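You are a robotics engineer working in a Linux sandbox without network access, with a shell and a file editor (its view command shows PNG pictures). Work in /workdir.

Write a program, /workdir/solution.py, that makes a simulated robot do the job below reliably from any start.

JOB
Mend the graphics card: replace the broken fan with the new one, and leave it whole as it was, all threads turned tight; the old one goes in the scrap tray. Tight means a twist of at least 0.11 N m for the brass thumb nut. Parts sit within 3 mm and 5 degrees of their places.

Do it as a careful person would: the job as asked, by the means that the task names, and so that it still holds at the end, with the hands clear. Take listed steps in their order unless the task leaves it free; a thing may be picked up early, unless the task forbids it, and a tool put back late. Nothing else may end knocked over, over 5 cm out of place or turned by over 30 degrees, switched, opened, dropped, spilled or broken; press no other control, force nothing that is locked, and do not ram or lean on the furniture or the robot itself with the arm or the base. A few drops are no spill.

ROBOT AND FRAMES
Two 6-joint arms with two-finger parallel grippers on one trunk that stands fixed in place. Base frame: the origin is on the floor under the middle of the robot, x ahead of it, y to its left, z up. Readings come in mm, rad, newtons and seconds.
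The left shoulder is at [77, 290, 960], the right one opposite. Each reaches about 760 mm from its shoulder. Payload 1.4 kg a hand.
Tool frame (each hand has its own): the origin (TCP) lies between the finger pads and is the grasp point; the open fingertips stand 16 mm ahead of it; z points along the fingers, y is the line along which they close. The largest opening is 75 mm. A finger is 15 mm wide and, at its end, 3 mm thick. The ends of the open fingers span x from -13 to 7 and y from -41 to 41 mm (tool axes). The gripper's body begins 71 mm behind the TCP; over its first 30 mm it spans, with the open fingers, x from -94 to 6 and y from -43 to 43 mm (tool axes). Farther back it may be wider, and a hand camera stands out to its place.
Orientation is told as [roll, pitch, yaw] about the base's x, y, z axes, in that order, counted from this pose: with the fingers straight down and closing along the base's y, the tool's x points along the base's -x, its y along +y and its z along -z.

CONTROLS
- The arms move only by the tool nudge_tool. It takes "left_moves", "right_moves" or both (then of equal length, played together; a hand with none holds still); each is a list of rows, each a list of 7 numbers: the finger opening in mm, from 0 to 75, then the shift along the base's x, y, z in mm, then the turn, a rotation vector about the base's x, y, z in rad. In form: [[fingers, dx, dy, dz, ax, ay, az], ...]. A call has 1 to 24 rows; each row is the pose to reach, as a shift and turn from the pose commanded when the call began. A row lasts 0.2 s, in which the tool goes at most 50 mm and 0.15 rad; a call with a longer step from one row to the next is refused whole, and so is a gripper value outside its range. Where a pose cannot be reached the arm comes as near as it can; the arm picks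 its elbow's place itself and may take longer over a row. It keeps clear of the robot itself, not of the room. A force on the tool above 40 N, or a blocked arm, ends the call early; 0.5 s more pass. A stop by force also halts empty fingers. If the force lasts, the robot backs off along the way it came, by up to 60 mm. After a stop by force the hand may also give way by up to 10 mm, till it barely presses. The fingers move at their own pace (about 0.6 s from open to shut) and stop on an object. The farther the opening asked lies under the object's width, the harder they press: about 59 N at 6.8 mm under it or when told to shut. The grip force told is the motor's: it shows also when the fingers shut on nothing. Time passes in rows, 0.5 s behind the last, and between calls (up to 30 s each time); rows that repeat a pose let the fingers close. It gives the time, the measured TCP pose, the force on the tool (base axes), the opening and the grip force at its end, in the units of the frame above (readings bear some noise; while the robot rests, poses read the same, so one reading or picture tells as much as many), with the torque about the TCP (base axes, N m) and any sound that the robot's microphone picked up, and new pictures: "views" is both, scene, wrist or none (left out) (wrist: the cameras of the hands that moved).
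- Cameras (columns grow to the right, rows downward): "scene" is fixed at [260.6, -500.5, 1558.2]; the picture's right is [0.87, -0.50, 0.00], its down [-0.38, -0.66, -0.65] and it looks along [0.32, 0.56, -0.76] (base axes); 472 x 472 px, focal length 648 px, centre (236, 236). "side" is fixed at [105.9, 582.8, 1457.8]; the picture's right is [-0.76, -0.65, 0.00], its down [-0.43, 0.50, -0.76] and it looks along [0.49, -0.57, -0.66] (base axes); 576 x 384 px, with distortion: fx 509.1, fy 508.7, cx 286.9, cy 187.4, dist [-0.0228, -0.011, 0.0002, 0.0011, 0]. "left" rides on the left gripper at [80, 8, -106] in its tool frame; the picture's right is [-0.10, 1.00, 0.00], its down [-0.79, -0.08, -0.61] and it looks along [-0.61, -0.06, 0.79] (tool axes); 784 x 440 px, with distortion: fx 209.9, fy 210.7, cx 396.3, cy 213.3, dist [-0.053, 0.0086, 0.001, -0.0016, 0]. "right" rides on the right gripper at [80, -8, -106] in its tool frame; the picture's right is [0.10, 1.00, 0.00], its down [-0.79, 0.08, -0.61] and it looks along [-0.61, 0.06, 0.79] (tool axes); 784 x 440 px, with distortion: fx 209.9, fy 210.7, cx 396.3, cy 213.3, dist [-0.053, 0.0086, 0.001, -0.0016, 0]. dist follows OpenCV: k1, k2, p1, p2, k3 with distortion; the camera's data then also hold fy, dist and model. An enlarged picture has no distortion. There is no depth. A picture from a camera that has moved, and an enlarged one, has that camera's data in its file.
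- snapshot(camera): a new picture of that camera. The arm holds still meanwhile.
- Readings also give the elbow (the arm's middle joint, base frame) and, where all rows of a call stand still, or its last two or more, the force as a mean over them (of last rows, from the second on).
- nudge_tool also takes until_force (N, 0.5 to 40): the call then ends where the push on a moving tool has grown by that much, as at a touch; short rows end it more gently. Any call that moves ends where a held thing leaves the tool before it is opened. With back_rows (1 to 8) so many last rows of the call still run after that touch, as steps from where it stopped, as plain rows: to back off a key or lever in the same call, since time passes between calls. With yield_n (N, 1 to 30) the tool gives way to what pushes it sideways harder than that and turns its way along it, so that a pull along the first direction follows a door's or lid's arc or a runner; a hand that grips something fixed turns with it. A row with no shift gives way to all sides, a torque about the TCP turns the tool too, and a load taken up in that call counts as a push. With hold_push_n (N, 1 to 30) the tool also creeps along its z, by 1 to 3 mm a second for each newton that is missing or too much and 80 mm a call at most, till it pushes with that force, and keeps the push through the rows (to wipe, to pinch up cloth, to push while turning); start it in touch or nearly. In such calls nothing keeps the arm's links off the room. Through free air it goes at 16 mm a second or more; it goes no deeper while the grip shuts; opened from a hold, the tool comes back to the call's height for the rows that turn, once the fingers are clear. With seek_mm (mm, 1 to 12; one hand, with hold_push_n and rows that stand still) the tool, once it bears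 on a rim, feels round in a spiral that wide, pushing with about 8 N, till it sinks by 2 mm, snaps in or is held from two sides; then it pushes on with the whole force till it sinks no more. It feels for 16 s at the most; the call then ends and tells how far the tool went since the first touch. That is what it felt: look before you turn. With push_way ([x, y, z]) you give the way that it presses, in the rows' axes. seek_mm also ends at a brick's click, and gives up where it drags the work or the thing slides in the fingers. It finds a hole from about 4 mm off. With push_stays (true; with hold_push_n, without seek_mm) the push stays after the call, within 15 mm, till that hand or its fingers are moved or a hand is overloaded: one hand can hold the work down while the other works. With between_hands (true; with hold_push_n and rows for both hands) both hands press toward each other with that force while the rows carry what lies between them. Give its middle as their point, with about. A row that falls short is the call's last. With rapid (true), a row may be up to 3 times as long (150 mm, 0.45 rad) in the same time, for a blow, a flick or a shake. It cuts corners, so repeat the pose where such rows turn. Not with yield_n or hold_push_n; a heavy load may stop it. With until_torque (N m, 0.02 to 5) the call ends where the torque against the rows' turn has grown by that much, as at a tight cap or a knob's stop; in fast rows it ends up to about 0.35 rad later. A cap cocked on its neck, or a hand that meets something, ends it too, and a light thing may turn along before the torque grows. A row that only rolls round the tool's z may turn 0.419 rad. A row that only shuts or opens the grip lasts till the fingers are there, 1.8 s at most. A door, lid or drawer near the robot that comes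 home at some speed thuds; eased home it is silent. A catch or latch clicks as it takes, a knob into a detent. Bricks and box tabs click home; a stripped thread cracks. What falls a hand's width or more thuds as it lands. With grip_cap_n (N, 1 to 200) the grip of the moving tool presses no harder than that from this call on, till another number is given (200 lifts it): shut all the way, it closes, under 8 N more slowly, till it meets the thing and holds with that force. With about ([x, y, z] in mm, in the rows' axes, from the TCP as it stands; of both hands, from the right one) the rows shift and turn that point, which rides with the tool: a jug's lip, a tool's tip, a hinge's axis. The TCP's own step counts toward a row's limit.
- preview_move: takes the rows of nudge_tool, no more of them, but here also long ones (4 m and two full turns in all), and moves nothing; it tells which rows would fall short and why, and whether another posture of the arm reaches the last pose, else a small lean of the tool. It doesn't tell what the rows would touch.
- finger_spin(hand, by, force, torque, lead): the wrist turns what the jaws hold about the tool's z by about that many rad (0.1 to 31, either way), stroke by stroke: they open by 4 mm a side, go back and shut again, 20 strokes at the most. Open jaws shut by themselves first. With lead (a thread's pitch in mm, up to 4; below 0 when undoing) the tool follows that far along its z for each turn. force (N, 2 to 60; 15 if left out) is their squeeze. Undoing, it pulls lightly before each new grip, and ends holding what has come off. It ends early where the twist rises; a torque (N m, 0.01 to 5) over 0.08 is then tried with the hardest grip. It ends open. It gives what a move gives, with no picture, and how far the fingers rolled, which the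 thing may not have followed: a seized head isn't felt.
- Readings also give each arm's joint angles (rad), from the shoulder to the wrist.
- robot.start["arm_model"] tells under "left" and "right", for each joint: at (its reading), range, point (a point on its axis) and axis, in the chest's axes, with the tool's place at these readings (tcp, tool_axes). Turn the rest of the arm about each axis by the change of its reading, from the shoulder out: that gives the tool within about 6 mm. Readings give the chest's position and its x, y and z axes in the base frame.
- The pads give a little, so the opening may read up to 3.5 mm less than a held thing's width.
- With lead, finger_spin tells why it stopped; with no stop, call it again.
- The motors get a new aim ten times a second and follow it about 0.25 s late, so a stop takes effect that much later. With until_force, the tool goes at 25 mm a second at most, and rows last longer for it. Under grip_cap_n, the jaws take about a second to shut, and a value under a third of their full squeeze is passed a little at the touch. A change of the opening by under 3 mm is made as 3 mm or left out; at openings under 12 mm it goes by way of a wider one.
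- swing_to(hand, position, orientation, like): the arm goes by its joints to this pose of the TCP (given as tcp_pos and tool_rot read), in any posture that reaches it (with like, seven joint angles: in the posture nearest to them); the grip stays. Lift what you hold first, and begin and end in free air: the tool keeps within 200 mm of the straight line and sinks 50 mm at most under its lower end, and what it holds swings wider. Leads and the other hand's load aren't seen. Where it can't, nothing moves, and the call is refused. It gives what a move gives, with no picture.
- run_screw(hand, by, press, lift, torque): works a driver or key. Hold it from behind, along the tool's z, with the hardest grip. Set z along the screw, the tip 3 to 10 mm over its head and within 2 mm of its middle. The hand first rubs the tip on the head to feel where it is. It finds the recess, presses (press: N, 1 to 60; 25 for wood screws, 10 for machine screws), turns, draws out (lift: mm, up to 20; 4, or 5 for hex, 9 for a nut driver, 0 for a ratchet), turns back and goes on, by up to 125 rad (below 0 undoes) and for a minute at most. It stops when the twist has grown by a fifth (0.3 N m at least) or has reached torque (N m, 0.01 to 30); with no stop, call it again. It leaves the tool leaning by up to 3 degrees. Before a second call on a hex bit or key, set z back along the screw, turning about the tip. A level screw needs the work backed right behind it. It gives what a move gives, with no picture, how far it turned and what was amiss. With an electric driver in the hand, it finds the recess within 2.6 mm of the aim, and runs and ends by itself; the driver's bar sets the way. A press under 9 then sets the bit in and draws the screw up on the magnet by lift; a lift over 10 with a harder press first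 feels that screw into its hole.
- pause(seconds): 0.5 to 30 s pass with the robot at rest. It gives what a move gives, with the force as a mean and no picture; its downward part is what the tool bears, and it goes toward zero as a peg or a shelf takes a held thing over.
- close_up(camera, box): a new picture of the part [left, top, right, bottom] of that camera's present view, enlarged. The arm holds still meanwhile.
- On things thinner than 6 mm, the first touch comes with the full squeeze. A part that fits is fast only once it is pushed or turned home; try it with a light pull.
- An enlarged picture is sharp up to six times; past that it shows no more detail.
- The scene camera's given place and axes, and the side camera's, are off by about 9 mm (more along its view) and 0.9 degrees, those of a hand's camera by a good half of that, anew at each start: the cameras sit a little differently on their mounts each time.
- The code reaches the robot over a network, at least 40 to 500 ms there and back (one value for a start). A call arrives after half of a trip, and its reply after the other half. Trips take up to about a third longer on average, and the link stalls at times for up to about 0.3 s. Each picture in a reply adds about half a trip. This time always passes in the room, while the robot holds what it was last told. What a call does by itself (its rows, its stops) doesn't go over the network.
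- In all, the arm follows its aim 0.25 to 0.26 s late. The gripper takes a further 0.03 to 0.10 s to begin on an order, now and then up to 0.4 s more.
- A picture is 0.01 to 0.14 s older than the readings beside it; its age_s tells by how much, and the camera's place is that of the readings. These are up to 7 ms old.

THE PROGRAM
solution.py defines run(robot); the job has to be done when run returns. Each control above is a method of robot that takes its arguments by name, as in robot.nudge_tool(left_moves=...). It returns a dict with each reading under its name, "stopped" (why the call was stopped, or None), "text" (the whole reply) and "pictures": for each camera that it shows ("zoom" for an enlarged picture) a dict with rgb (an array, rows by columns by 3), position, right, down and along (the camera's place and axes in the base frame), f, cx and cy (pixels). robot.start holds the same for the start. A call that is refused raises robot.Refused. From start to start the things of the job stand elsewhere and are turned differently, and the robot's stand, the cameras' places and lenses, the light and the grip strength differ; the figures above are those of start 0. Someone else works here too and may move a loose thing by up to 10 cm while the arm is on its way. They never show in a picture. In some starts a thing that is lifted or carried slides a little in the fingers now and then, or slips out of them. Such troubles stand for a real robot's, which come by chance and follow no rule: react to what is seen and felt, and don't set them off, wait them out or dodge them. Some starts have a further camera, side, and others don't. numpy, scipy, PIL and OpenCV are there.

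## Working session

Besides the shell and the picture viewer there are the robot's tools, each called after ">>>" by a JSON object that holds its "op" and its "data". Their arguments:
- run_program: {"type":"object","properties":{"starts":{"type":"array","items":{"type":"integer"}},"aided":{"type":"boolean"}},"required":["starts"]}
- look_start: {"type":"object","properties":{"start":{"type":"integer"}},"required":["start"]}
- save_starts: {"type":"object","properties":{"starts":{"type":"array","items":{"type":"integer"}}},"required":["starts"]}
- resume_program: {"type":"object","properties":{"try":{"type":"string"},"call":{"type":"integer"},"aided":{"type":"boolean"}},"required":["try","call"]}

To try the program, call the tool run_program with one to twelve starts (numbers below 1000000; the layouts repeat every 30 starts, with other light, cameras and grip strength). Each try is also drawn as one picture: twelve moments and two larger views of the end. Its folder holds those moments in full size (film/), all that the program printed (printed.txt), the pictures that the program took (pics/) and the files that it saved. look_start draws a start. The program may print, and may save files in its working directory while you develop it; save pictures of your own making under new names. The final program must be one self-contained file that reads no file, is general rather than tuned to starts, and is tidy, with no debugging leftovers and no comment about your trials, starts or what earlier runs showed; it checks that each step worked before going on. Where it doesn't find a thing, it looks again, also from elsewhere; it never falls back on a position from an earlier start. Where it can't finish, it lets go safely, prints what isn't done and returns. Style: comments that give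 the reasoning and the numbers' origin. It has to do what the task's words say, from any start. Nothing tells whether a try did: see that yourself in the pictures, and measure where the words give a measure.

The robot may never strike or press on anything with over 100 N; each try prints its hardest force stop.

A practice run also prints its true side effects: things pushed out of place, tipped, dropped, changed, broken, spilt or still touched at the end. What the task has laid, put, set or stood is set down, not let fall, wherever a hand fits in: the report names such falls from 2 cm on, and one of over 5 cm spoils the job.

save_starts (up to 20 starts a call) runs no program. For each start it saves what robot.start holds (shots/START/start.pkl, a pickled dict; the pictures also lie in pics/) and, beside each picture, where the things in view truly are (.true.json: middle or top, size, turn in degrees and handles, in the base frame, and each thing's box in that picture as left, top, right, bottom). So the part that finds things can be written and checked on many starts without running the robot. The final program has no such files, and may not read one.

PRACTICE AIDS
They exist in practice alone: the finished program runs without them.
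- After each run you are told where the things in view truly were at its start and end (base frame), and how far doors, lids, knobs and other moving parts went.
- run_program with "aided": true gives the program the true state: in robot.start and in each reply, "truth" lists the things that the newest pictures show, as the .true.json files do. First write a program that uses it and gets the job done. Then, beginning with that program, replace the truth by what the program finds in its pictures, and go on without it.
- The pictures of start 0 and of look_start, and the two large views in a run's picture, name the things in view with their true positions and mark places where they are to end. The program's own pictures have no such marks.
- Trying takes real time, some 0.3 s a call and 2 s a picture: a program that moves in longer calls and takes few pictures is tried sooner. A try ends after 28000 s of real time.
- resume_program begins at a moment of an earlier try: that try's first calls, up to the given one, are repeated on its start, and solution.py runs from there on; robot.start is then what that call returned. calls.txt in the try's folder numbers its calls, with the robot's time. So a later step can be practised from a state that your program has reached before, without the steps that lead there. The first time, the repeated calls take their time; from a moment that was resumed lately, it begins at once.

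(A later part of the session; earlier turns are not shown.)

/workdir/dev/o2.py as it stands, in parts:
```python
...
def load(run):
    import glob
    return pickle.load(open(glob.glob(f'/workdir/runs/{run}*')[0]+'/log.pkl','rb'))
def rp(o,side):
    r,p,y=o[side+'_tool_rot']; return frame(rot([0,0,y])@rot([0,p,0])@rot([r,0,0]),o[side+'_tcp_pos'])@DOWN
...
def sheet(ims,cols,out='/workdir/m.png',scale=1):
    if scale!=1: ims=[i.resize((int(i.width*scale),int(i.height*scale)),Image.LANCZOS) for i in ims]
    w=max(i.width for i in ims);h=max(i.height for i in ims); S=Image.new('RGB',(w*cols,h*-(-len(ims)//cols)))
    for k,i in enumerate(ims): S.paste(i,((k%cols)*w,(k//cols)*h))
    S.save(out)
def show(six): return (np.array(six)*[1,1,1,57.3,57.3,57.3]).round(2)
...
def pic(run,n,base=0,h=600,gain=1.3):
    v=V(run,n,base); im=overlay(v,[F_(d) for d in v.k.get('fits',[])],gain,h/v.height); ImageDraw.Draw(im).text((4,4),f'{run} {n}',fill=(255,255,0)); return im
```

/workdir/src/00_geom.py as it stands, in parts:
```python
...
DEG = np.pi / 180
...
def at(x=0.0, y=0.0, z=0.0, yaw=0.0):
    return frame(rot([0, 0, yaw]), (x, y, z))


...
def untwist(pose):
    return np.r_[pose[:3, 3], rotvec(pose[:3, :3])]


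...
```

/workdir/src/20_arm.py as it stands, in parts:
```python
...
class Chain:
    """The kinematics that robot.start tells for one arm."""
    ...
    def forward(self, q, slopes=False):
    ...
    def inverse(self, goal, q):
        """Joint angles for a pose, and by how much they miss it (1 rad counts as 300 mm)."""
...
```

View /workdir/m.png

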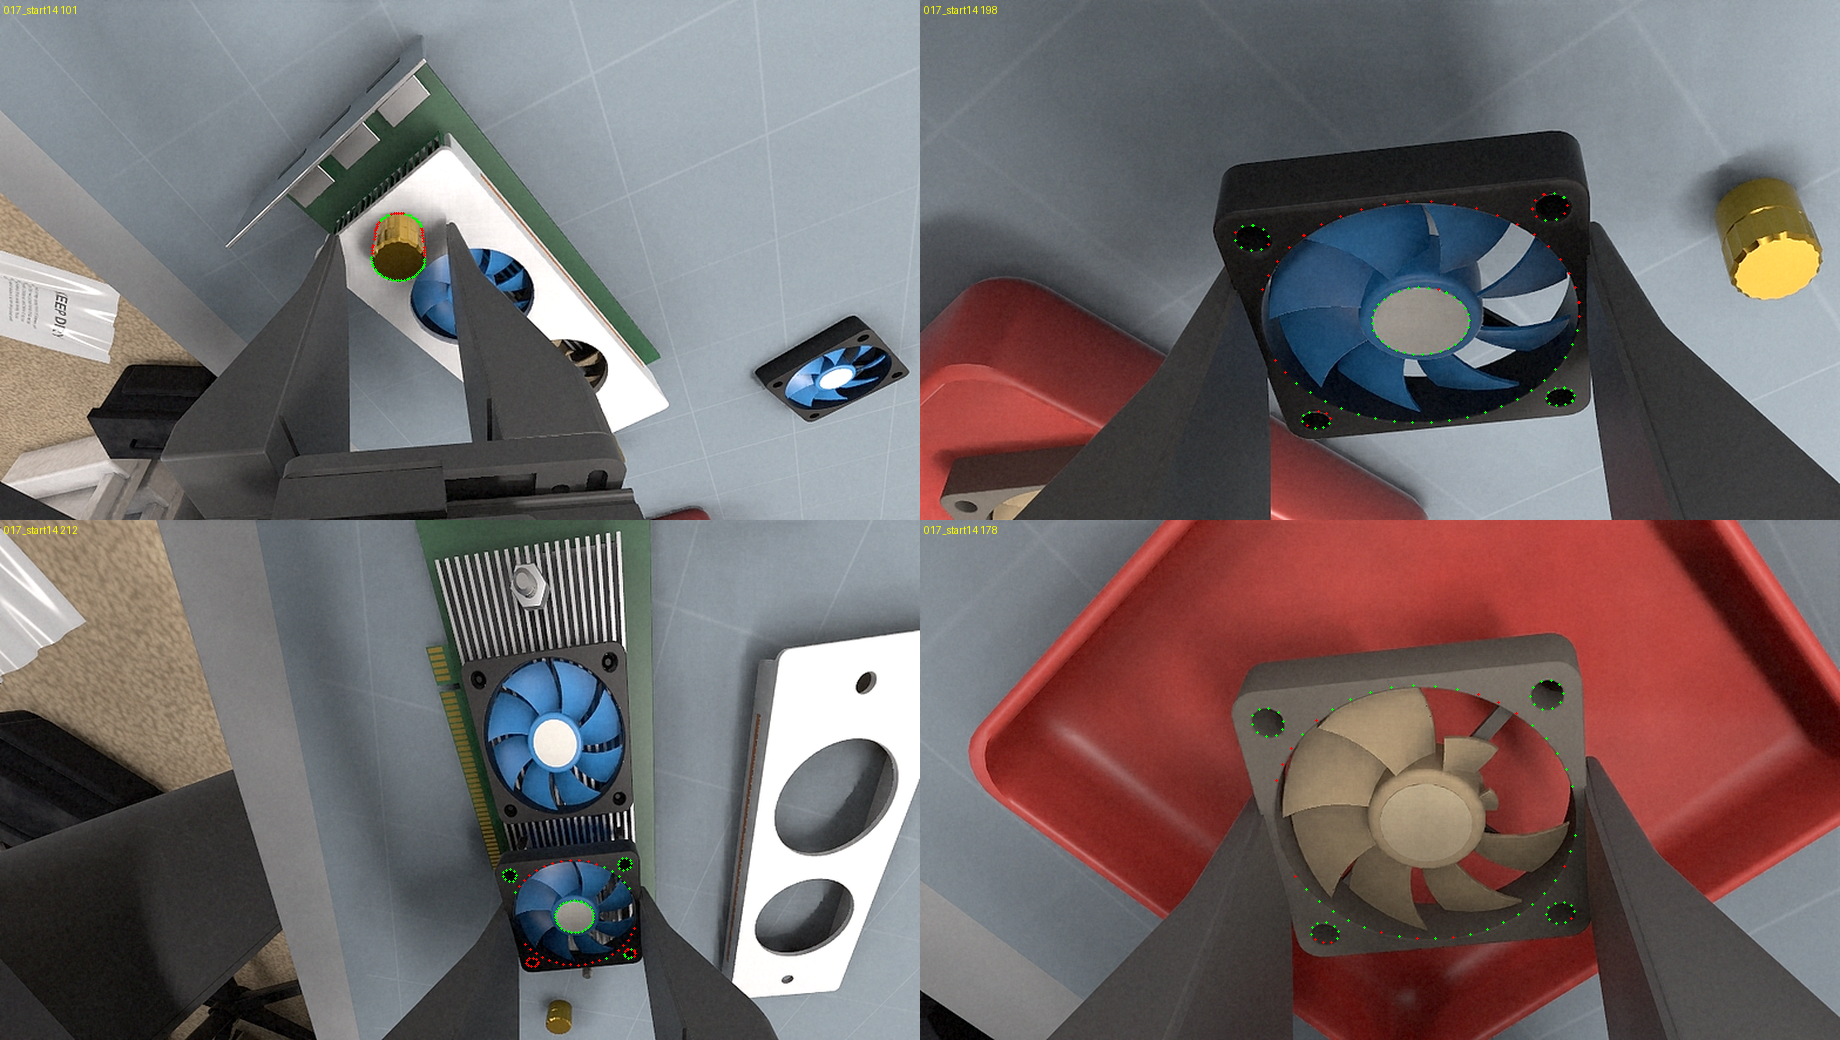

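```bash
cd /workdir && grep -n -B4 TROUBLE runs/017_start35/trace.txt | cut -c1-150 | head -24; grep "rise" runs/017_start35/trace.txt | cut -c1-130; echo; awk '/CHECKPOINT put the broken/{f=1} f' runs/017_start9/trace.txt | grep -v "  saw\|settle 0" | cut -c1-150 | head -150
```

```text
69-[63 127.9]    turned False (4.0, 0.23) roll 1.99 F [3.9, 1.5, -0.2] T [0.12, -0.26, -0.07] gap 14.5 lead [ 0.5 -1.2  0.6 -0.6 -0.7  1.5]
70-[65 132.8]      fit e card's end span 7.5 n 51/74 0.69 FAIL [ 1.9 -1.4 -1.2 -0.   0.   0. ] 0.0s
71-[66 132.8]      fit card span 7.5 n 245/275 0.89  [ 1.2 -0.6  0.1  0.1  0.  -0.5] 0.1s
72-[66 132.8]    saw card [477.9 367.  770.9 -87.9   0.4] learnt truth@66 [474, 369, 763, -88, 0]
73:[66 132.8] TROUBLE the thumb nut at the card's end is not seen clearly on the card
--
89-[81 164.6]    turned False (4.0, 0.23) roll 1.99 F [5.2, 2.0, -1.5] T [0.2, -0.21, -0.1] gap 14.5 lead [ 0.6 -1.3  0.6 -0.5 -0.8  1.6]
90-[83 169.5]      fit e card's end span 7.5 n 50/74 0.68 FAIL [ 1.4 -1.7 -0.8 -0.   0.   0.1] 0.0s
91-[84 169.5]      fit card span 7.5 n 250/275 0.91  [ 0.9 -0.6  0.1  0.1 -0.1 -0.7] 0.1s
92-[84 169.5]    saw card [476.4 367.  771.1 -88.9   0.3] learnt truth@84 [473, 368, 763, -89, 0]
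93:[84 169.5] TROUBLE the thumb nut at the card's end is not seen clearly on the card
--
103-[91 185.6]    turned False (4.0, 0.23) roll 1.99 F [5.2, 2.0, -1.4] T [0.21, -0.18, -0.05] gap 14.3 lead [ 0.5 -1.3  0.6 -0.5 -0.9  1.5]
104-[93 190.6]      fit e card's end span 7.5 n 50/74 0.68 FAIL [ 2.1 -1.1 -1.1 -0.   0.   0.1] 0.0s
105-[94 190.6]      fit card span 7.5 n 237/275 0.86  [ 1.2 -0.5  0.3  0.2 -0.  -0.2] 0.1s
106-[94 190.6]    saw card [476.3 366.3 771.3 -89.4   0.2] learnt truth@94 [472, 367, 763, -89, 0]
107:[94 190.6] TROUBLE the thumb nut at the card's end is not seen clearly on the card
--
123-[105 218.6]    turned False (4.0, 0.23) roll 2.0 F [5.7, 1.0, -1.0] T [0.07, -0.08, -0.08] gap 14.5 lead [ 0.5 -1.1  0.2 -0.2 -0.5  1.2]
124-[107 223.6]      fit e card's end span 7.5 n 48/74 0.65 FAIL [ 1.2 -2.6 -2.2  0.  -0.  -0. ] 0.0s
125-[108 223.6]      fit card span 7.5 n 236/273 0.86  [-0.3 -1.7  0.2 -0.3  0.  -0.3] 0.1s
126-[108 223.6]    saw card [474.6 366.  771.3 -89.8   0.3] learnt truth@108 [471, 367, 763, -90, 0]
127:[108 223.6] TROUBLE the thumb nut at the card's end is not seen clearly on the card
--
[48 92.4]    rise 0.08 card [480.  367.9 770.2 -87.    0.5] truth@48 [472, 436, 780, -87, 0] [480, 302, 780, -87, 0]
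[51 103.4]    rise 0.54 card [479.6 366.9 770.  -87.3   0.5] truth@51 [472, 436, 780, -87, 0] [479, 302, 781, 139, 0]
[58 118.1]    rise 1.01 card [478.5 367.6 770.3 -87.5   0.7] truth@58 [472, 436, 780, -87, 0] [478, 302, 781, 5, 0]
[71 142.0]    rise 1.48 card [478.  368.3 770.7 -88.    0.6] truth@71 [472, 436, 780, -88, 0] [477, 302, 782, -134, 0]
[78 156.7]    rise 1.99 card [477.  367.5 770.7 -88.3   0.5] truth@78 [471, 436, 780, -88, 0] [476, 302, 782, 94, 0]
[89 178.7]    rise 2.47 card [476.7 367.2 770.7 -89.2   0.4] truth@89 [471, 435, 780, -89, 0] [474, 301, 783, -39, 0]
[99 199.8]    rise 2.98 card [476.6 366.8 770.9 -89.6   0.1] truth@99 [471, 434, 780, -89, 0] [473, 300, 783, -172, 0]
[102 210.8]    rise 3.56 card [476.2 365.8 770.9 -89.5   0.1] truth@102 [471, 434, 780, -89, 0] [472, 300, 784, 56, 0]
[115 234.9]    rise 4.07 card [474.4 366.9 771.2 -89.9   0.4] truth@115 [470, 434, 780, -90, 0] [471, 300, 784, -91, 0]

[209 456.1] CHECKPOINT put the broken fan in the scrap tray
[209 456.1]   pick right broken fan lean 40 roll 0.55 stretch 0.671 strain 41
[210 459.9]    travelled left [270. 360. 950.] miss [ 1.8 -0.1 -3.3 -0.3  0.5 -0. ]
[211 465.4]    travelled right [390.  21. 837.] miss [ 1.4 -0.1  2.3  0.1 -0.1 -0.1]
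[212 465.4]      fit card span 7.5 n 292/363 0.80  [-5.9 -5.9  4.  -0.1  0.5  1.8] 0.1s
[214 467.8]      fit card span 7.5 n 274/337 0.81  [-0.9  0.2 -0.7  0.2  0.1  0. ] 0.1s
[215 469.4]    settle 1 [ 1.7  1.3  0.4  0.1 -0.4 -0. ]
[217 471.6]      fit card span 7.5 n 219/297 0.74  [-0.4  0.7  0.1  0.5  0.1  0.2] 0.1s
[220 475.2]    settle 3 [-0.5 -0.3 -0.4 -0.  -0.2 -0.1]
[222 480.3]   picked [ 398.4   47.2  789.9 -103.3    0.1] F [-1.2, 0.7, -4.4] T [0.06, -0.02, -0.04] gap 49.0 lead [ 0.2 -1.6 -1.   0.8  0.  -0.2]
[223 484.8]    travelled right [641. -47. 802.] miss [-9.2 -1.3 -9.2 -0.7  1.5  0.3]
[224 484.8]      fit scrap tray span 7.5 n 32/105 0.30 FAIL [ 7.5  4.1  0.2  0.3 -1.4 -1. ] 0.1s
[225 484.8]      fit scrap tray span 33 n 94/94 1.00  [29.   1.4  3.  -0.4 -0.6 -0.3] 0.5s
[225 484.8]   set_down right broken fan [ 681.8  -54.4  757.  -150.     0. ]
[226 487.9]    travelled right [663. -66. 795.] miss [-0.1  3.5  8.1  0.4 -0.5 -0.2]
[227 487.9]      fit broken fan span 4.5 n 61/86 0.71  [-0.8  0.1  0.2  0.1 -0.1  0.2] 0.0s
[228 491.1]   let_go [ 680.9  -54.4  753.8 -150.     0.3] F [-7.0, -2.8, 2.3] T [-0.06, 0.09, 0.06] gap 49.0 lead [ 0.4  1.2  1.2 -1.8  0.6  0.7]
[231 494.9]      fit broken fan span 7.5 n 100/144 0.69  [-2.8  1.5 -1.5  0.8 -0.5 -0.3] 0.1s
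[231 494.9] CHECKPOINT fit the new fan
[231 494.9]   pick left new fan lean 0 roll -0.59 stretch 0.577 strain 1
[233 502.5]    travelled right [ 270. -360.  950.] miss [ 6.1 -1.   3.1 -0.1 -1.  -0. ]
[234 506.5]    travelled left [299. 157. 818.] miss [-0.2  1.3  2.3  0.1 -0.5  0.4]
[235 506.5]      fit new fan span 7.5 n 13/176 0.07 FAIL [ 6.   2.7 -2.   0.   4.4  0.1] 0.1s
[236 506.5]      fit new fan span 33 n 158/176 0.90  [ 13.2 -30.1 -34.3   0.1  -0.1  -1. ] 0.4s
[238 510.0]      fit new fan span 7.5 n 1/176 0.01 FAIL [ 7.3 -6.4  0.   0.  -0.  -3.5] 0.1s
[239 510.0]      fit new fan span 33 n 16/137 0.12 FAIL [ 20.  -27.    1.9   3.6   3.  -19. ] 0.4s
[241 510.0]      fit new fan span 20.0 n 166/176 0.94  [-15.3  -6.3 -33.7   0.2  -0.3  19.7] 0.2s
[241 510.0]   scan left new fan True [243.7 186.8 750.   43.7   0. ] truth@241 [227, 188, 745, -137, 0]
[241 510.0] TROUBLE the new fan is not where it was
[242 515.4]   pick left new fan lean 0 roll -0.26 stretch 0.468 strain 0
[243 518.5]    travelled left [244. 187. 818.] miss [-2.9  2.1 -1.4  0.4  0.3 -0.1]
[244 518.5]      fit new fan span 7.5 n 143/176 0.81  [ 0.1 -0.7 -0.8  0.1 -0.2  0.1] 0.1s
[246 521.1]      fit new fan span 7.5 n 135/176 0.77  [ 0.1  1.3  0.   0.3  0.2 -0.2] 0.1s
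[248 523.6]      fit new fan span 7.5 n 122/176 0.69 FAIL [ 0.2 -1.  -0.8 -0.4  0.2  0.2] 0.1s
[249 523.6]      fit new fan span 33 n 120/176 0.68 FAIL [ -1.5 -23.3 -32.6  -0.2  -0.    0.4] 0.4s
[251 523.6]      fit new fan span 20.0 n 119/176 0.68 FAIL [ -1.  -24.  -33.3   0.1  -0.    0.3] 0.3s
[251 523.6]   scan left new fan False  truth@251 [227, 188, 745, -137, 0]
[251 523.6] TROUBLE the new fan is not where it was
[254 529.6]      fit new fan span 20.0 n 146/176 0.83  [ -1.1 -19.5 -33.3   0.3  -0.3   0.5] 0.2s
[254 529.6]   scan left new fan True [244.2 188.4 750.   43.8   0. ] truth@254 [227, 188, 745, -137, 0]
[254 529.6]   pick left new fan lean 0 roll -0.26 stretch 0.467 strain 0
[255 533.3]    travelled left [244. 188. 818.] miss [-2.   0.6 -3.   0.   0.2 -0.1]
[256 533.3]      fit new fan span 7.5 n 139/176 0.79  [-1.4 -1.3 -0.1  0.2  0.1 -0.4] 0.1s
[258 535.9]      fit new fan span 7.5 n 129/176 0.73  [-0.9 -0.1 -0.5 -0.1 -0.1  0.1] 0.1s
[260 538.4]      fit new fan span 7.5 n 120/176 0.68 FAIL [ 0.5 -0.5 -0.3 -0.2  0.3 -0.2] 0.1s
[261 538.4]      fit new fan span 33 n 125/176 0.71  [ -1.1 -22.6 -32.3  -0.    0.   -0.2] 0.4s
[266 544.8]    settle 5 [-0.6  0.4 -1.1 -0.1 -0.1 -0.1]
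[268 549.9]   picked [244.3 186.1 774.2  43.3   0.2] F [0.7, -0.6, -3.6] T [-0.03, -0.06, 0.0] gap 48.9 lead [ 0.2 -1.1 -0.7  0.6 -0.1  0.4]
[269 553.9]    travelled left [400.  48. 801.] miss [-1.4  1.8  0.5 -0.1  0.3  0.2]
[270 553.9]      fit new fan span 4.5 n 89/109 0.82  [ 0.4  0.7  0.   0.5 -0.1  0.3] 0.0s
[270 553.9]      fit card span 7.5 n 248/254 0.98  [ 6.3 -4.6 -0.  -0.6 -0.  -0.9] 0.1s
[270 553.9]    on card new fan [-5.8  7.  22.9  1.3 -0.3 91. ] truth@270 [383, 46, 786, 166, 1]
[272 556.0]      fit new fan span 4.5 n 85/109 0.78  [-0.1 -0.3 -0.3 -0.2 -0.1  0.1] 0.0s
[272 556.0]      fit card span 7.5 n 227/228 1.00  [-0.9 -1.4  0.4 -0.3  0.   0. ] 0.1s
[272 556.0]    on card new fan [ 2.   1.2 13.5  0.1 -0.4 90. ] truth@272 [375, 41, 777, 165, 1]
[274 558.5]    settle 2 [ 0.7 -0.6  1.  -0.4 -0.1  0.4]
[275 558.5]      fit new fan span 4.5 n 81/109 0.74  [ 0.1  0.1  0.1  0.  -0.7  0.1] 0.0s
[275 558.5]      fit card span 7.5 n 229/245 0.93  [ 1.4  0.9 -0.3  0.1 -0.5 -0. ] 0.1s
[275 558.5]    on card new fan [-1.8 -1.6 14.4  1.   0.4 89.7] truth@275 [373, 45, 778, 164, 1]
[280 563.9]    settle 5 [ 0.4 -0.4  0.6 -0.5  0.6 -0.3]
[281 563.9]      fit new fan span 4.5 n 92/108 0.85  [-0.  -0.  -0.1  0.2  1.1 -0.4] 0.0s
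[281 563.9]      fit card span 7.5 n 225/244 0.92  [-1.  -0.5  0.3 -0.   0.2  0.1] 0.1s
[281 563.9]    on card new fan [ 0.9 -0.1  8.3 -0.   0.9 89.8] truth@281 [374, 42, 772, 165, 1]
[291 574.3]    settle 10 [-0.4 -0.6 -0.  -1.2 -0.2  0.5]
[292 574.3]      fit new fan span 4.5 n 88/108 0.81  [ 0.  -0.1 -0.  -0.2 -0.5  0.2] 0.0s
[292 574.3]      fit card span 7.5 n 224/243 0.92  [ 1.   1.  -0.2  0.2 -0.2 -0.1] 0.1s
[292 574.3]    on card new fan [-1.4 -0.7  9.3  0.8  1.  89.9] truth@292 [374, 44, 773, 165, 2]
[295 577.7]    settle 3 [ 0.1  0.2  0.3 -0.7  0.1  0.2]
[298 583.6]      fit new fan span 4.5 n 88/109 0.81  [-0.  -0.1 -0.2 -0.2 -0.4  0.1] 0.0s
[298 583.6]      fit card span 7.5 n 223/243 0.92  [-1.2  0.6  0.4  0.   0.1 -0.2] 0.1s
[298 583.6]    on card new fan [ 0.4 -0.2 11.5  0.3 -0.1 90.5] truth@298 [374, 43, 775, 165, 1]
[299 585.1]    settle 1 [ 0.3  0.1 -0.4 -0.   0.3 -0.1]
[300 585.1]      fit new fan span 4.5 n 84/108 0.78  [ 0.1  0.4  0.4  0.4  0.7 -0.3] 0.0s
[300 585.1]      fit card span 7.5 n 218/225 0.97  [ 0.4  0.  -0.4  0.1  0.1  0.4] 0.1s
[300 585.1]    on card new fan [-0.6 -0.4 16.4 -0.1  0.8 89.4] truth@300 [374, 43, 780, 164, 1]
[305 590.4]    settle 5 [-0.2  0.2  0.3 -0.7 -0.3  0.2]
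[306 590.4]      fit new fan span 4.5 n 91/110 0.83  [-0.1 -0.5 -0.6 -0.2 -0.4  0.2] 0.0s
[306 590.4]      fit card span 7.5 n 230/246 0.93  [-0.3 -0.7  0.6 -0.3  0.1 -0.5] 0.1s
[306 590.4]    on card new fan [ 1.   1.2  7.8  0.4  0.2 90.5] truth@306 [375, 42, 772, 165, 1]
[314 598.9]    settle 8 [ 0.1 -0.1  0.1 -0.8 -0.1  0.2]
[315 598.9]      fit new fan span 4.5 n 94/109 0.86  [ 0.  -0.  -0.  -0.2 -0.1  0.1] 0.0s
[315 598.9]      fit card span 7.5 n 226/245 0.92  [-0.2 -1.  -0.2 -0.   0.1  0.3] 0.1s
[315 598.9]    on card new fan [ 0.4  0.7  9.3  0.3  0.4 89.6] truth@315 [375, 43, 773, 164, 1]
[316 600.4]    settle 1 [-0.3  0.3 -0.1 -0.5  0.   0.1]
[317 604.5]   let_go [393.6  43.6 768.5 -13.7   0.7] F [-1.1, -0.1, 6.3] T [-0.1, -0.07, 0.02] gap 48.9 lead [-0.4  1.3  1.4 -1.7 -0.9 -0.6]
[320 608.4]      fit new fan span 7.5 n 102/120 0.85  [-0.1 -0.3  0.5 -0.6 -1.1 -0.4] 0.0s
[320 608.4]      fit card span 7.5 n 240/258 0.93  [ 0.4  1.6  0.1  0.1 -0.3 -0.2] 0.1s
[320 608.4]    on card new fan [ 0.6 -0.6 -0.5  0.6 -1.  90.3] truth@320 [374, 43, 764, 165, 0]
[320 608.4] CHECKPOINT fit the shroud
[320 608.4]   pick left shroud lean 0 roll -0.08 stretch 0.633 strain 0
[321 614.5]    travelled left [356. 250. 823.] miss [-1.5 -0.4 -0.7  0.   0.2 -0.3]
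[322 614.5]      fit shroud span 7.5 n 287/300 0.96  [-3.3 -0.2 -0.4  0.1  0.3 -0.5] 0.1s
[324 617.2]      fit shroud span 7.5 n 289/300 0.96  [-0.4  0.   0.3  0.  -0.   0.3] 0.1s
[326 619.9]      fit shroud span 7.5 n 289/300 0.96  [ 0.8  1.4 -0.5  0.  -0.2 -0.1] 0.1s
[328 622.3]    settle 2 [-0.5  0.5 -1.  -0.3  0.1  0.4]
[330 627.8]   picked [353.  251.9 782.7 -14.7   0.4] F [-1.5, 0.0, -3.6] T [-0.01, -0.06, 0.03] gap 58.2 lead [-0.1 -1.7 -0.3  0.1 -0.1  0.1]
[331 633.4]    travelled left [401.  69. 805.] miss [ 1.5  2.2  0.8 -0.  -0.1  0.5]
[332 633.4]      fit shroud span 4.5 n 240/255 0.94  [-0.7 -0.3 -0.1 -0.1  0.3  0.1] 0.0s
[332 633.4]      fit card span 7.5 n 145/193 0.75  [-0.6 -0.6  0.6  0.5 -0.2  0.3] 0.1s
[332 633.4]    on card shroud [ 2.5 -0.3 25.3 -0.7  0.5 -0.8] truth@332 [381, 68, 788, -106, 1]
[334 634.8]      fit shroud span 4.5 n 243/254 0.96  [-0.  -0.   0.  -0.1 -0.  -0. ] 0.0s
[334 634.8]      fit card span 7.5 n 121/191 0.63 FAIL [-0.4 -1.1  0.3 -0.3  0.4 -0.4] 0.1s
[335 634.8]      fit card span 7.5 n 120/191 0.63 FAIL [-0.4 -1.1  0.2 -0.5  0.4 -0.4] 0.1s
[336 634.8]      fit card span 33 n 124/177 0.70  [-0.5 -1.1  1.1 -0.8 -0.2 -0.5] 0.9s
[336 634.8] TROUBLE the shroud is not seen clearly on the card
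[337 639.9]   set_down left shroud [ 295.   100.   759.  -103.8    0. ]
[338 643.2]    travelled left [294.  98. 795.] miss [ 1.8  0.5  1.4 -0.2 -0.2  0.1]
[339 643.2]      fit shroud span 4.5 n 226/257 0.88  [-0.1 -0.   0.  -0.2 -0.  -0. ] 0.0s
[340 646.7]   let_go [ 294.9  100.2  759.2 -103.6    0.3] F [-2.1, 1.6, 8.3] T [-0.48, 0.02, -0.02] gap 58.2 lead [-0.3  1.9  1.2 -2.4  0.7 -0.3]
[342 650.5]   pick left shroud lean 0 roll -1.1 stretch 0.608 strain 5
[343 652.7]    travelled left [295. 100. 823.] miss [-0.7  0.8 -2.6  0.3  0.2  0.1]
[344 652.7]      fit shroud span 7.5 n 290/300 0.97  [-0.3  0.5  0.3  0.  -0.2  0.2] 0.1s
[346 655.4]      fit shroud span 7.5 n 295/300 0.98  [-0.5 -0.7 -0.  -0.1  0.1 -0.1] 0.1s
[348 658.1]      fit shroud span 7.5 n 282/300 0.94  [ 0.6 -0.2  0.   0.1 -0.1  0.3] 0.1s
[350 663.7]   picked [ 294.3  100.7  783.6 -103.3    0.1] F [-0.1, 0.5, -4.1] T [-0.04, -0.01, 0.0] gap 58.4 lead [ 0.1 -1.4 -0.6  0.4  0.2  0.2]
[351 667.0]    travelled left [401.  73. 803.] miss [-0.2 -0.8  3.2 -0.2 -0.3 -0.1]
[352 667.0]      fit shroud span 4.5 n 235/253 0.93  [ 0.1  0.4  0.1  0.1  0.  -0. ] 0.0s
[352 667.0]      fit card span 7.5 n 136/197 0.69 FAIL [ 0.5  0.2 -1.4  0.3  0.3  0.3] 0.1s
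[353 667.0]      fit card span 7.5 n 142/197 0.72  [ 0.5  0.2 -1.6  0.3  0.4  0.3] 0.1s
[353 667.0] TROUBLE the shroud is not seen clearly on the card
[354 670.6]   set_down left shroud [ 295.   100.   759.  -104.5    0. ]
[355 673.7]    travelled left [295. 100. 792.] miss [ 1.8 -0.8  2.1 -0.4 -0.2  0. ]
[356 673.7]      fit shroud span 4.5 n 222/253 0.88  [-0.   0.   0.  -0.2 -0.   0. ] 0.0s
[357 677.2]   let_go [ 294.8   99.4  758.9 -104.4    0.1] F [-1.6, 0.1, 8.3] T [-0.48, 0.1, -0.04] gap 58.4 lead [-0.2  1.9  1.1 -2.2  0.8 -0.4]
[359 681.0]   pick left shroud lean 0 roll -1.12 stretch 0.608 strain 5
[360 683.2]    travelled left [295.  99. 823.] miss [-2.1  2.3 -3.6  0.5  0.4 -0.3]
[361 683.2]      fit shroud span 7.5 n 285/300 0.95  [-0.4 -0.2  0.3  0.  -0.2 -0.3] 0.1s
[363 685.9]      fit shroud span 7.5 n 290/300 0.97  [-0.  -0.6 -0.  -0.  -0.1  0.2] 0.1s
[365 688.8]      fit shroud span 7.5 n 283/300 0.94  [-1.2 -0.5 -0.2 -0.1  0.2 -0.1] 0.1s
[367 691.2]    settle 2 [ 0.1 -0.3 -1.  -0.2 -0.   0.4]
[369 696.3]   picked [ 293.7  101.6  783.7 -104.6    0.2] F [-1.0, 0.1, -4.6] T [-0.02, -0.04, 0.02] gap 58.5 lead [ 0.1 -1.2 -0.8  0.4 -0.   0.3]
[370 699.7]    travelled left [400.  72. 804.] miss [ 0.7 -0.7  1.  -0.1 -0.1  0.2]
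[371 699.7]      fit shroud span 4.5 n 240/255 0.94  [ 1.3 -0.4 -0.2  0.2 -0.3 -0.1] 0.0s
[371 699.7]      fit card span 7.5 n 142/186 0.76  [-0.9  0.9  0.6  0.3  0.   0.2] 0.1s
[371 699.7]    on card shroud [ 1.6 -2.1 25.1 -0.2 -0.3 -0.5] truth@371 [379, 69, 788, -105, 1]
[373 701.1]      fit shroud span 4.5 n 237/254 0.93  [-0.   0.   0.  -0.1  0.   0. ] 0.0s
[373 701.1]      fit card span 7.5 n 118/177 0.67 FAIL [ 2.   0.1  1.9 -0.4 -0.6 -0.9] 0.1s
[374 701.1]      fit card span 7.5 n 120/175 0.69 FAIL [ 2.1  0.2  1.8 -0.5 -0.6 -1. ] 0.1s
[375 701.1]      fit card span 33 n 123/164 0.75  [ 2.2  0.2  1.9 -0.3 -0.7 -1. ] 0.9s
[375 701.1] TROUBLE the shroud is not seen clearly on the card
[376 706.1]   set_down left shroud [ 295.    85.   759.  -103.6    0. ]
[377 709.8]    travelled left [295.  87. 794.] miss [ 3.2 -0.7  1.9 -0.2 -0.2  0.2]
[378 709.8]      fit shroud span 4.5 n 241/258 0.93  [-0.  -0.  -0.  -0.3 -0.1 -0. ] 0.0s
[379 713.2]   let_go [ 294.6   85.5  758.7 -103.4    0.2] F [-1.9, 0.5, 8.1] T [-0.43, 0.15, -0.04] gap 58.5 lead [-0.4  1.9  1.  -2.1  0.7  0.2]
[381 717.0]   pick left shroud lean 0 roll -1.06 stretch 0.629 strain 5
[382 719.3]    travelled left [295.  85. 823.] miss [-0.6  1.6 -2.9  0.3  0.1 -0.2]
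[383 719.3]      fit shroud span 7.5 n 289/300 0.96  [ 0.1  0.1 -0.   0.  -0.1  0. ] 0.1s
[385 722.0]      fit shroud span 7.5 n 295/300 0.98  [ 0.2 -0.1  0.1  0.  -0.1  0.1] 0.1s
[387 724.8]      fit shroud span 7.5 n 278/300 0.93  [ 0.2 -0.3 -0.3  0.1 -0.  -0.2] 0.1s
[389 727.2]    settle 2 [ 0.3 -0.5 -0.1 -0.6 -0.3  0.2]
```

```bash
cd /workdir && grep -n "scrap tray" runs/017_start9/trace.txt | grep truth | cut -c1-150; cat > /tmp/a.py <<'E'
exec(open('/workdir/dev/o2.py').read())
L=load('017_start9')
last=None
for i,(n,k,o) in enumerate(L):
    for t in o.get('truth') or []:
        if t['name']=='scrap tray' and 'centre' in t and t['centre']!=last: print(i+1,n,t['centre'],t['yaw']); last=t['centre']
sheet([pic('017_start9',n,h=480) for n in (225,227,248,334,352,373)],2)
E
python3 /tmp/a.py
```

```text
13:[10 12.3]   scan right scrap tray True [659.6 -35.5 766.  -43.1   0. ] truth@1 [651, -56, 753, -45, 0]
216:[225 484.8]    saw scrap tray [681.7 -54.3 769.  -43.4   0.7]  truth@225 [651, -56, 753, -45, 0]
1 nudge_tool [651.0, -56.0, 753.0] -45.0
234 nudge_tool [630.0, -73.0, 753.0] -52.0
```

View /workdir/m.png

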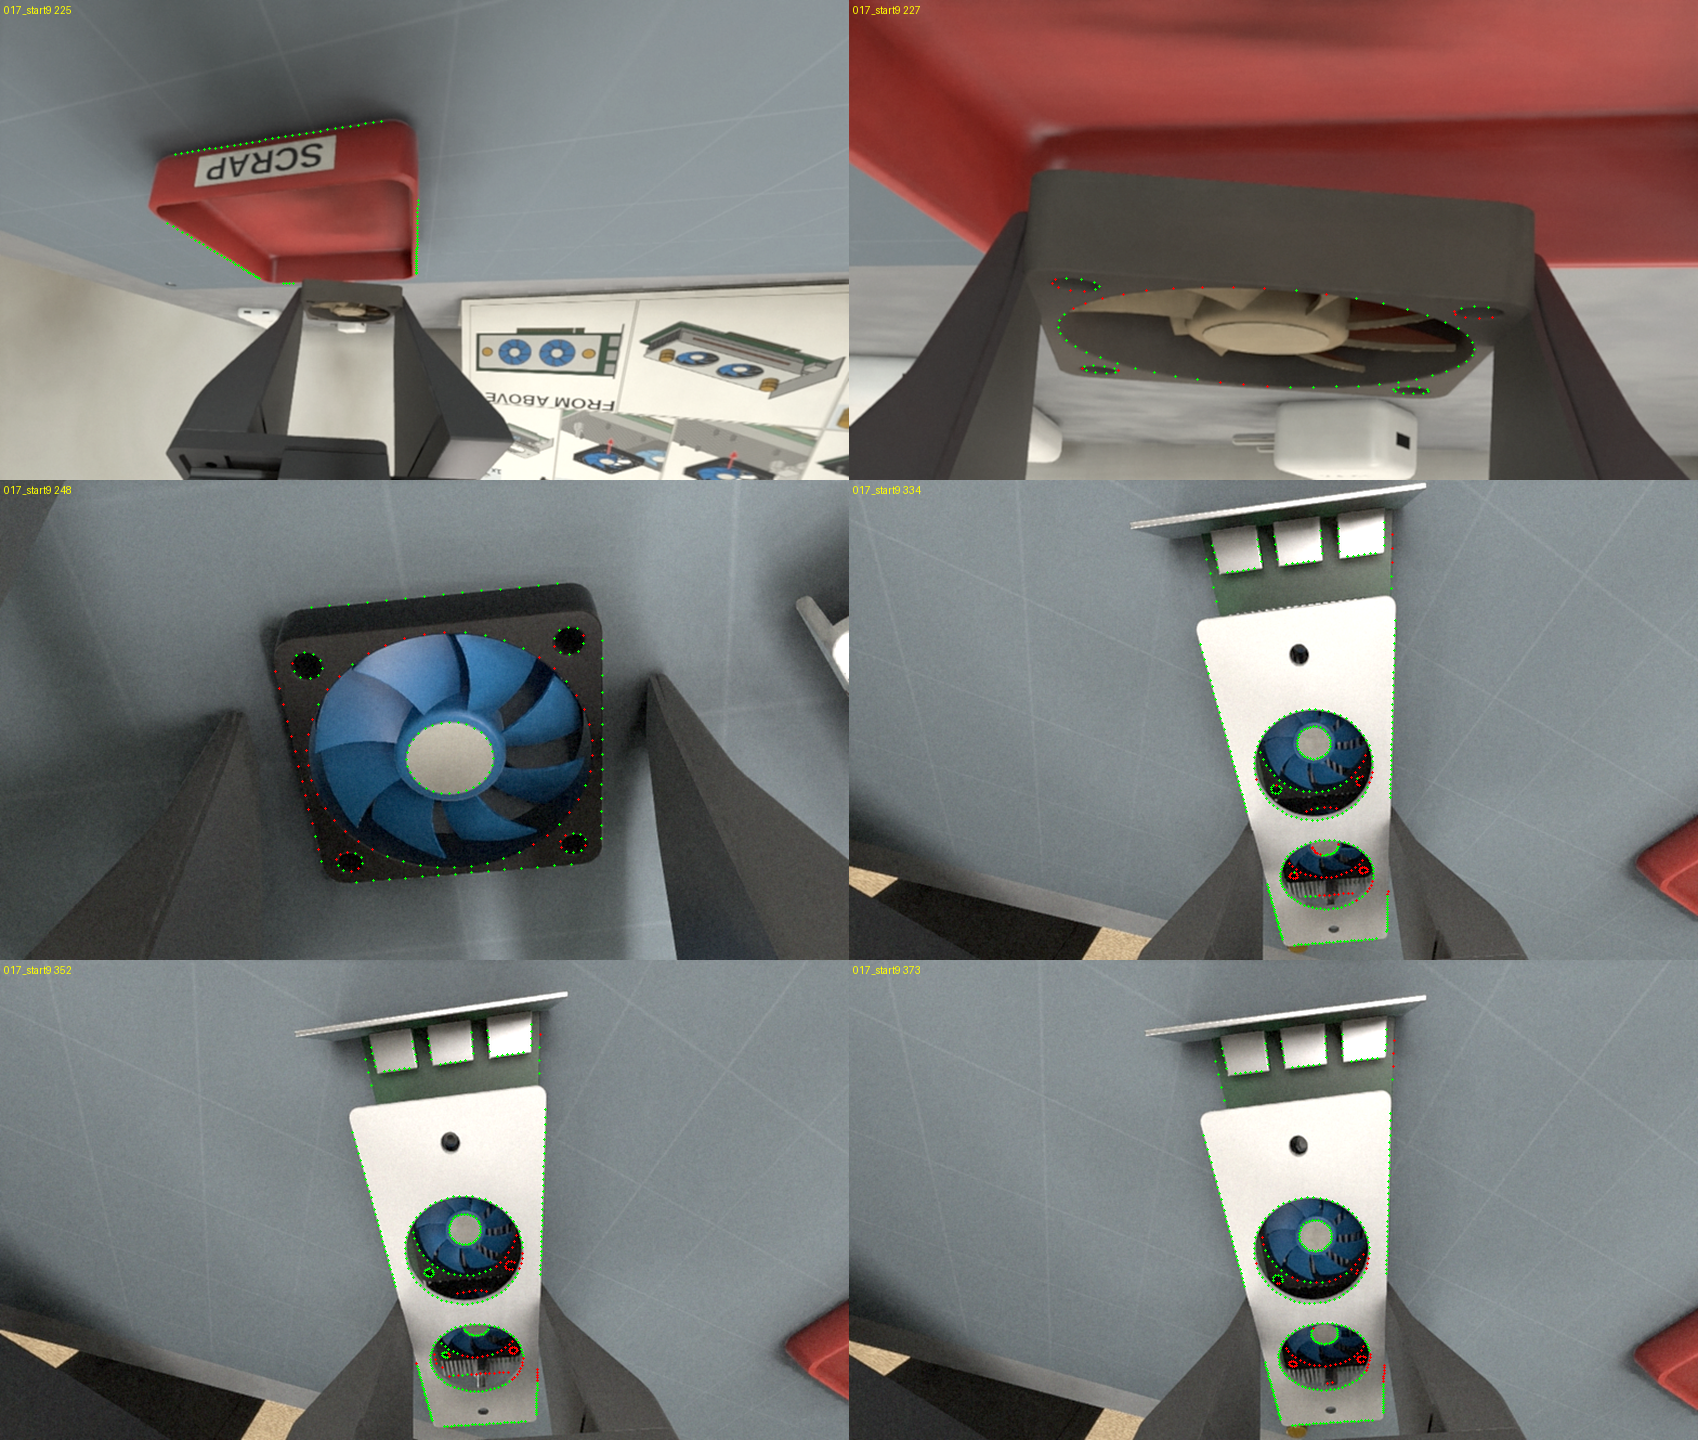

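```bash
cd /workdir && cat > /tmp/a.py <<'E'
exec(open('/workdir/dev/o2.py').read())
L=load('017_start9')
for i in range(222,234):
    n,k,o=L[i]
    if n=='nudge_tool' and 'right_moves' in k:
        print(i+1,o['time_s'],o['right_tcp_pos'],o['right_tool_rot'],o['right_joint angles'],o['right_contact_force'],o['right_finger_gap'],len(k['right_moves']))
        if i+1 in(230,232): print(np.array(k['right_moves'])[:12].round(2))
    print('   ',i+1,n,[(t['name'],t['centre'],t['yaw']) for t in o.get('truth') or [] if 'centre' in t and t['name'] in('scrap tray','broken fan')])
E
python3 /tmp/a.py; ls runs/017_start9/film
```

```text
223 484.8 [634.9, -50.7, 798.9] [-0.004, -0.651, 0.524] [0.396, 1.211, 0.0, 0.744, 0.541, 1.497, -0.101] [0.8, 0.6, 1.6] 49.0 18
    223 nudge_tool [('broken fan', [641.0, -33.0, 798.0], -152.0), ('scrap tray', [651.0, -56.0, 753.0], -45.0)]
    224 close_up [('broken fan', [640.0, -34.0, 796.0], -152.0), ('scrap tray', [651.0, -56.0, 753.0], -45.0)]
    225 close_up [('broken fan', [640.0, -35.0, 796.0], -152.0), ('scrap tray', [651.0, -56.0, 753.0], -45.0)]
226 487.9 [648.0, -73.5, 775.2] [0.0, -0.613, 0.536] [0.351, 1.356, 0.0, 0.529, 0.653, 1.464, -0.152] [5.1, 1.8, 0.5] 49.0 5
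    226 nudge_tool [('broken fan', [662.0, -55.0, 790.0], -151.0), ('scrap tray', [651.0, -56.0, 753.0], -45.0)]
    227 close_up [('broken fan', [656.0, -57.0, 782.0], -151.0), ('scrap tray', [651.0, -56.0, 753.0], -45.0)]
228 491.1 [645.1, -67.3, 750.6] [0.009, -0.621, 0.522] [0.361, 1.363, 0.0, 0.62, 0.545, 1.47, -0.131] [-7.0, -2.8, 2.3] 49.0 10
    228 nudge_tool [('broken fan', [649.0, -55.0, 749.0], -152.0), ('scrap tray', [651.0, -56.0, 753.0], -45.0)]
229 492.5 [646.5, -67.7, 751.0] [0.009, -0.623, 0.52] [0.36, 1.37, 0.0, 0.604, 0.552, 1.468, -0.131] [-2.4, -0.7, -0.4] 64.0 3
    229 nudge_tool [('broken fan', [649.0, -54.0, 749.0], -152.0), ('scrap tray', [651.0, -56.0, 753.0], -45.0)]
230 494.9 [651.5, -65.5, 794.6] [0.005, -0.639, 0.524] [0.36, 1.347, 0.0, 0.48, 0.682, 1.468, -0.133] [8.8, 4.1, -2.5] 64.0 7
[[64.    5.47  2.86 25.3   0.01 -0.02  0.  ]
 [64.    5.29  2.79 33.29  0.01 -0.02  0.  ]
 [64.    5.11  2.73 41.28  0.01 -0.02  0.  ]
 [64.    4.94  2.66 49.27  0.01 -0.02  0.  ]
 [64.    4.78  2.6  57.27  0.01 -0.02  0.  ]
 [64.    4.78  2.6  57.27  0.01 -0.02  0.  ]
 [64.    4.78  2.6  57.27  0.01 -0.02  0.  ]]
    230 nudge_tool [('broken fan', [649.0, -54.0, 749.0], -152.0), ('scrap tray', [651.0, -56.0, 753.0], -45.0)]
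    231 close_up [('broken fan', [649.0, -54.0, 749.0], -152.0), ('scrap tray', [651.0, -56.0, 753.0], -45.0)]
232 501.2 [244.6, -356.1, 942.4] [0.026, 0.089, 0.312] [-0.173, -0.061, 0.0, 2.054, 1.239, 1.588, -0.483] [-1.0, 0.7, -2.8] 75.0 24
[[  64.      1.53   -0.83  -13.25   -0.      0.01   -0.  ]
 [  64.      1.53   -0.83  -13.25   -0.      0.01   -0.  ]
 [  75.      1.53   -0.83  -13.25   -0.      0.01   -0.  ]
 [  75.    -11.23  -23.12    4.44   -0.03    0.     -0.02]
 [  75.    -31.29  -37.53   11.16   -0.05    0.03   -0.03]
 [  75.    -51.14  -51.84   17.89   -0.06    0.06   -0.04]
 [  75.    -76.02  -67.72   22.74   -0.09    0.11   -0.05]
 [  75.    -96.68  -82.14   29.35   -0.11    0.15   -0.06]
 [  75.   -116.34  -96.18   36.3    -0.12    0.18   -0.07]
 [  75.   -135.95 -110.17   43.24   -0.14    0.21   -0.08]
 [  75.   -155.5  -124.09   50.18   -0.15    0.24   -0.08]
 [  75.   -175.   -137.94   57.12   -0.16    0.27   -0.09]]
    232 nudge_tool [('broken fan', [632.0, -68.0, 749.0], -157.0)]
233 502.5 [244.7, -356.7, 944.4] [0.026, 0.089, 0.321] [-0.173, -0.061, 0.0, 2.047, 1.248, 1.59, -0.492] [0.2, 1.3, -3.1] 75.0 3
    233 nudge_tool [('broken fan', [632.0, -68.0, 749.0], -157.0)]
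    234 nudge_tool [('broken fan', [632.0, -68.0, 749.0], -157.0), ('scrap tray', [630.0, -73.0, 753.0], -52.0)]
00_0s.png
01_26s.png
02_67s.png
03_99s.png
04_130s.png
05_175s.png
06_257s.png
07_330s.png
08_417s.png
09_518s.png
10_713s.png
11_828s.png
```

```bash
cd /workdir && cat > /tmp/a.py <<'E'
exec(open('/workdir/dev/o2.py').read())
for run in ['017_start9','017_start14','017_start10','017_start35']:
    L=load(run); print(run, list(L[0][2].keys())[:3]) if 0 else None
    st=pickle.load(open(f"/workdir/shots/{int(run.split('start')[1])%30}/start.pkl",'rb'))
    ch=Chain(st['arm_model']['left'],st['chest position'])
    rq=lambda o:ch.inverse(rp(o,'left'),np.array(o['left_joint angles'])[Chain.JOINTS])[0]
    if run=='017_start9':
        prev=None
        for i,(n,k,o) in enumerate(L):
            if not 268<i<320: continue
            if n=='nudge_tool' and 'left_moves' in k:
                q=rq(o)
                if prev is not None: print(i+1,'dq',np.degrees(q-prev).round(2),len(k['left_moves']))
                prev=q
            for f in k.get('fits',[]):
                if f['name']=='card' and f['ok']:
                    T=ch.forward(prev)@k['X']@f['pose']; T2=k['pose']@f['pose']
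                    J=ch.forward(prev,True)[1]
                    print('      card raw',(T@at(28,0,0))[:3,3].round(1),show(untwist(T))[3:],' est',(T2@at(28,0,0))[:3,3].round(1), [t['centre'] for t in o['truth'] if t['name']=='graphics card'])
        print(J[:3].round(0)*DEG)
E
python3 /tmp/a.py
```

```text
Traceback (most recent call last):
  File "/tmp/a.py", line 17, in <module>
    T=ch.forward(prev)@k['X']@f['pose']; T2=k['pose']@f['pose']
      ~~~~~~~~~~^^^^^^
  File "<string>", line 640, in forward
TypeError: unsupported operand type(s) for -: 'NoneType' and 'float'
```

```bash
cd /workdir && sed -i 's/268<i<320/267<i<320/' /tmp/a.py && python3 /tmp/a.py
```

```text
      card raw [377.   48.7 770.6] [  -1.14    4.55 -106.86]  est [393.6  43.5 771.7] [[380.0, 79.0, 760.0]]
271 dq [ 0.82  0.54  1.05 -1.26 -1.37 -0.28] 4
      card raw [376.9  47.8 770.6] [  -1.6     4.43 -106.81]  est [392.5  44.7 772.1] [[380.0, 79.0, 760.0]]
273 dq [-0.02 -0.07  0.05  0.83  0.62 -0.03] 1
274 dq [-0.14 -0.02 -0.02  0.28 -0.02 -0.42] 1
      card raw [377.4  48.9 771.2] [  -1.73    4.46 -106.67]  est [393.1  43.  772. ] [[380.0, 79.0, 760.0]]
276 dq [ 0.06  0.6  -0.05 -1.11 -0.49  0.01] 1
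277 dq [ 0.02  0.29 -0.01 -0.43 -0.05  0.01] 1
278 dq [-0.05 -0.06 -0.02  1.07  0.18  0.39] 1
279 dq [-0.02 -0.01 -0.   -0.25 -0.04  0.54] 1
280 dq [ 0.1  -0.01 -0.07 -0.56  0.03 -0.37] 1
      card raw [378.2  47.7 771.3] [  -1.62    4.11 -106.66]  est [392.9  44.2 772.3] [[380.0, 79.0, 760.0]]
282 dq [-0.02  0.03 -0.05  0.09  0.11  0.56] 1
283 dq [ 0.06  0.   -0.01  0.04  0.66  0.51] 1
284 dq [-0.02 -0.03  0.05 -0.06 -0.42 -0.22] 1
285 dq [-0.01 -0.08  0.14 -0.1  -0.42 -0.26] 1
286 dq [ 0.04  0.14 -0.24  0.15  0.25 -0.24] 1
287 dq [ 0.03 -0.07  0.11  0.43  0.53  0.07] 1
288 dq [-0.01 -0.02  0.02 -0.01 -0.37 -0.21] 1
289 dq [-0.05  0.01 -0.04  0.06 -0.43 -0.42] 1
290 dq [-0.04  0.02  0.   -0.08  0.15  0.08] 1
291 dq [ 0.03 -0.    0.    0.03  0.57 -0.05] 1
      card raw [377.7  48.3 771. ] [  -1.65    4.33 -106.71]  est [393.6  43.  772.1] [[380.0, 79.0, 760.0]]
293 dq [ 0.05  0.   -0.01 -0.61 -0.46  0.  ] 1
294 dq [ 0.02  0.02 -0.01 -0.03 -0.42 -0.18] 1
295 dq [ 0.03  0.01 -0.04  0.06  0.53  0.47] 1
296 dq [-0.36  0.    0.41 -0.78 -0.21  0.08] 15
297 dq [-0.1  -0.33 -0.61  1.6  -0.21  0.01] 7
      card raw [378.3  49.5 771.2] [  -1.74    4.35 -106.45]  est [394.4  44.  772.4] [[380.0, 79.0, 760.0]]
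299 dq [ 0.15 -0.59 -0.05  0.54  0.11 -0.71] 1
      card raw [378.1  48.4 771.2] [  -1.45    4.22 -106.55]  est [394.5  43.5 772. ] [[380.0, 79.0, 760.0]]
301 dq [ 0.15  1.02  0.01 -0.96  0.07  1.14] 1
302 dq [ 0.01  0.18 -0.06 -0.3   0.01  0.23] 1
303 dq [-0.   -0.07  0.07  0.02  0.56 -0.6 ] 1
304 dq [-0.03 -0.01 -0.02  0.06 -0.56 -0.47] 1
305 dq [ 0.02  0.05 -0.15  0.12 -0.12  0.53] 1
      card raw [377.4  47.7 771.4] [  -1.75    4.34 -106.71]  est [393.6  44.  772.6] [[380.0, 79.0, 760.0]]
307 dq [-0.    0.08 -0.19  1.17  0.1  -0.6 ] 1
308 dq [-0.03 -0.19  0.08 -0.19 -0.08 -0.27] 1
309 dq [ 0.07  0.05 -0.02 -0.87  0.11 -0.23] 1
310 dq [ 0.02 -0.02  0.06  1.08  0.08  0.11] 1
311 dq [-0.03 -0.02 -0.02 -0.23  0.08  0.54] 1
312 dq [-0.03  0.06 -0.12 -0.38  0.27  0.15] 1
313 dq [ 0.06 -0.08  0.16 -0.03 -0.36 -0.65] 1
314 dq [ 0.02 -0.01 -0.   -0.02 -0.05 -0.04] 1
      card raw [377.   47.8 771.1] [  -1.69    4.29 -106.77]  est [392.8  44.5 772.4] [[380.0, 79.0, 760.0]]
316 dq [-0.07 -0.02  0.03  0.03  0.05  0.69] 1
317 dq [-0.26  0.89  0.66 -1.66 -0.23  0.35] 16
318 dq [ 0.06 -0.04 -0.03  0.1   0.05 -0.05] 3
319 dq [ 0.07 -2.21 -2.02  5.   -0.01 -0.02] 8
      card raw [377.1  49.1 771.6] [  -1.74    4.37 -106.66]  est [394.2  43.7 772.6] [[380.0, 79.0, 760.0]]
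[[-4.4  -1.97 -4.26 -3.    2.06 -0.73]
 [-5.53  1.88  4.07  2.86  2.06  0.21]
 [-0.   -6.68 -3.32  0.73  0.65  0.07]]
```

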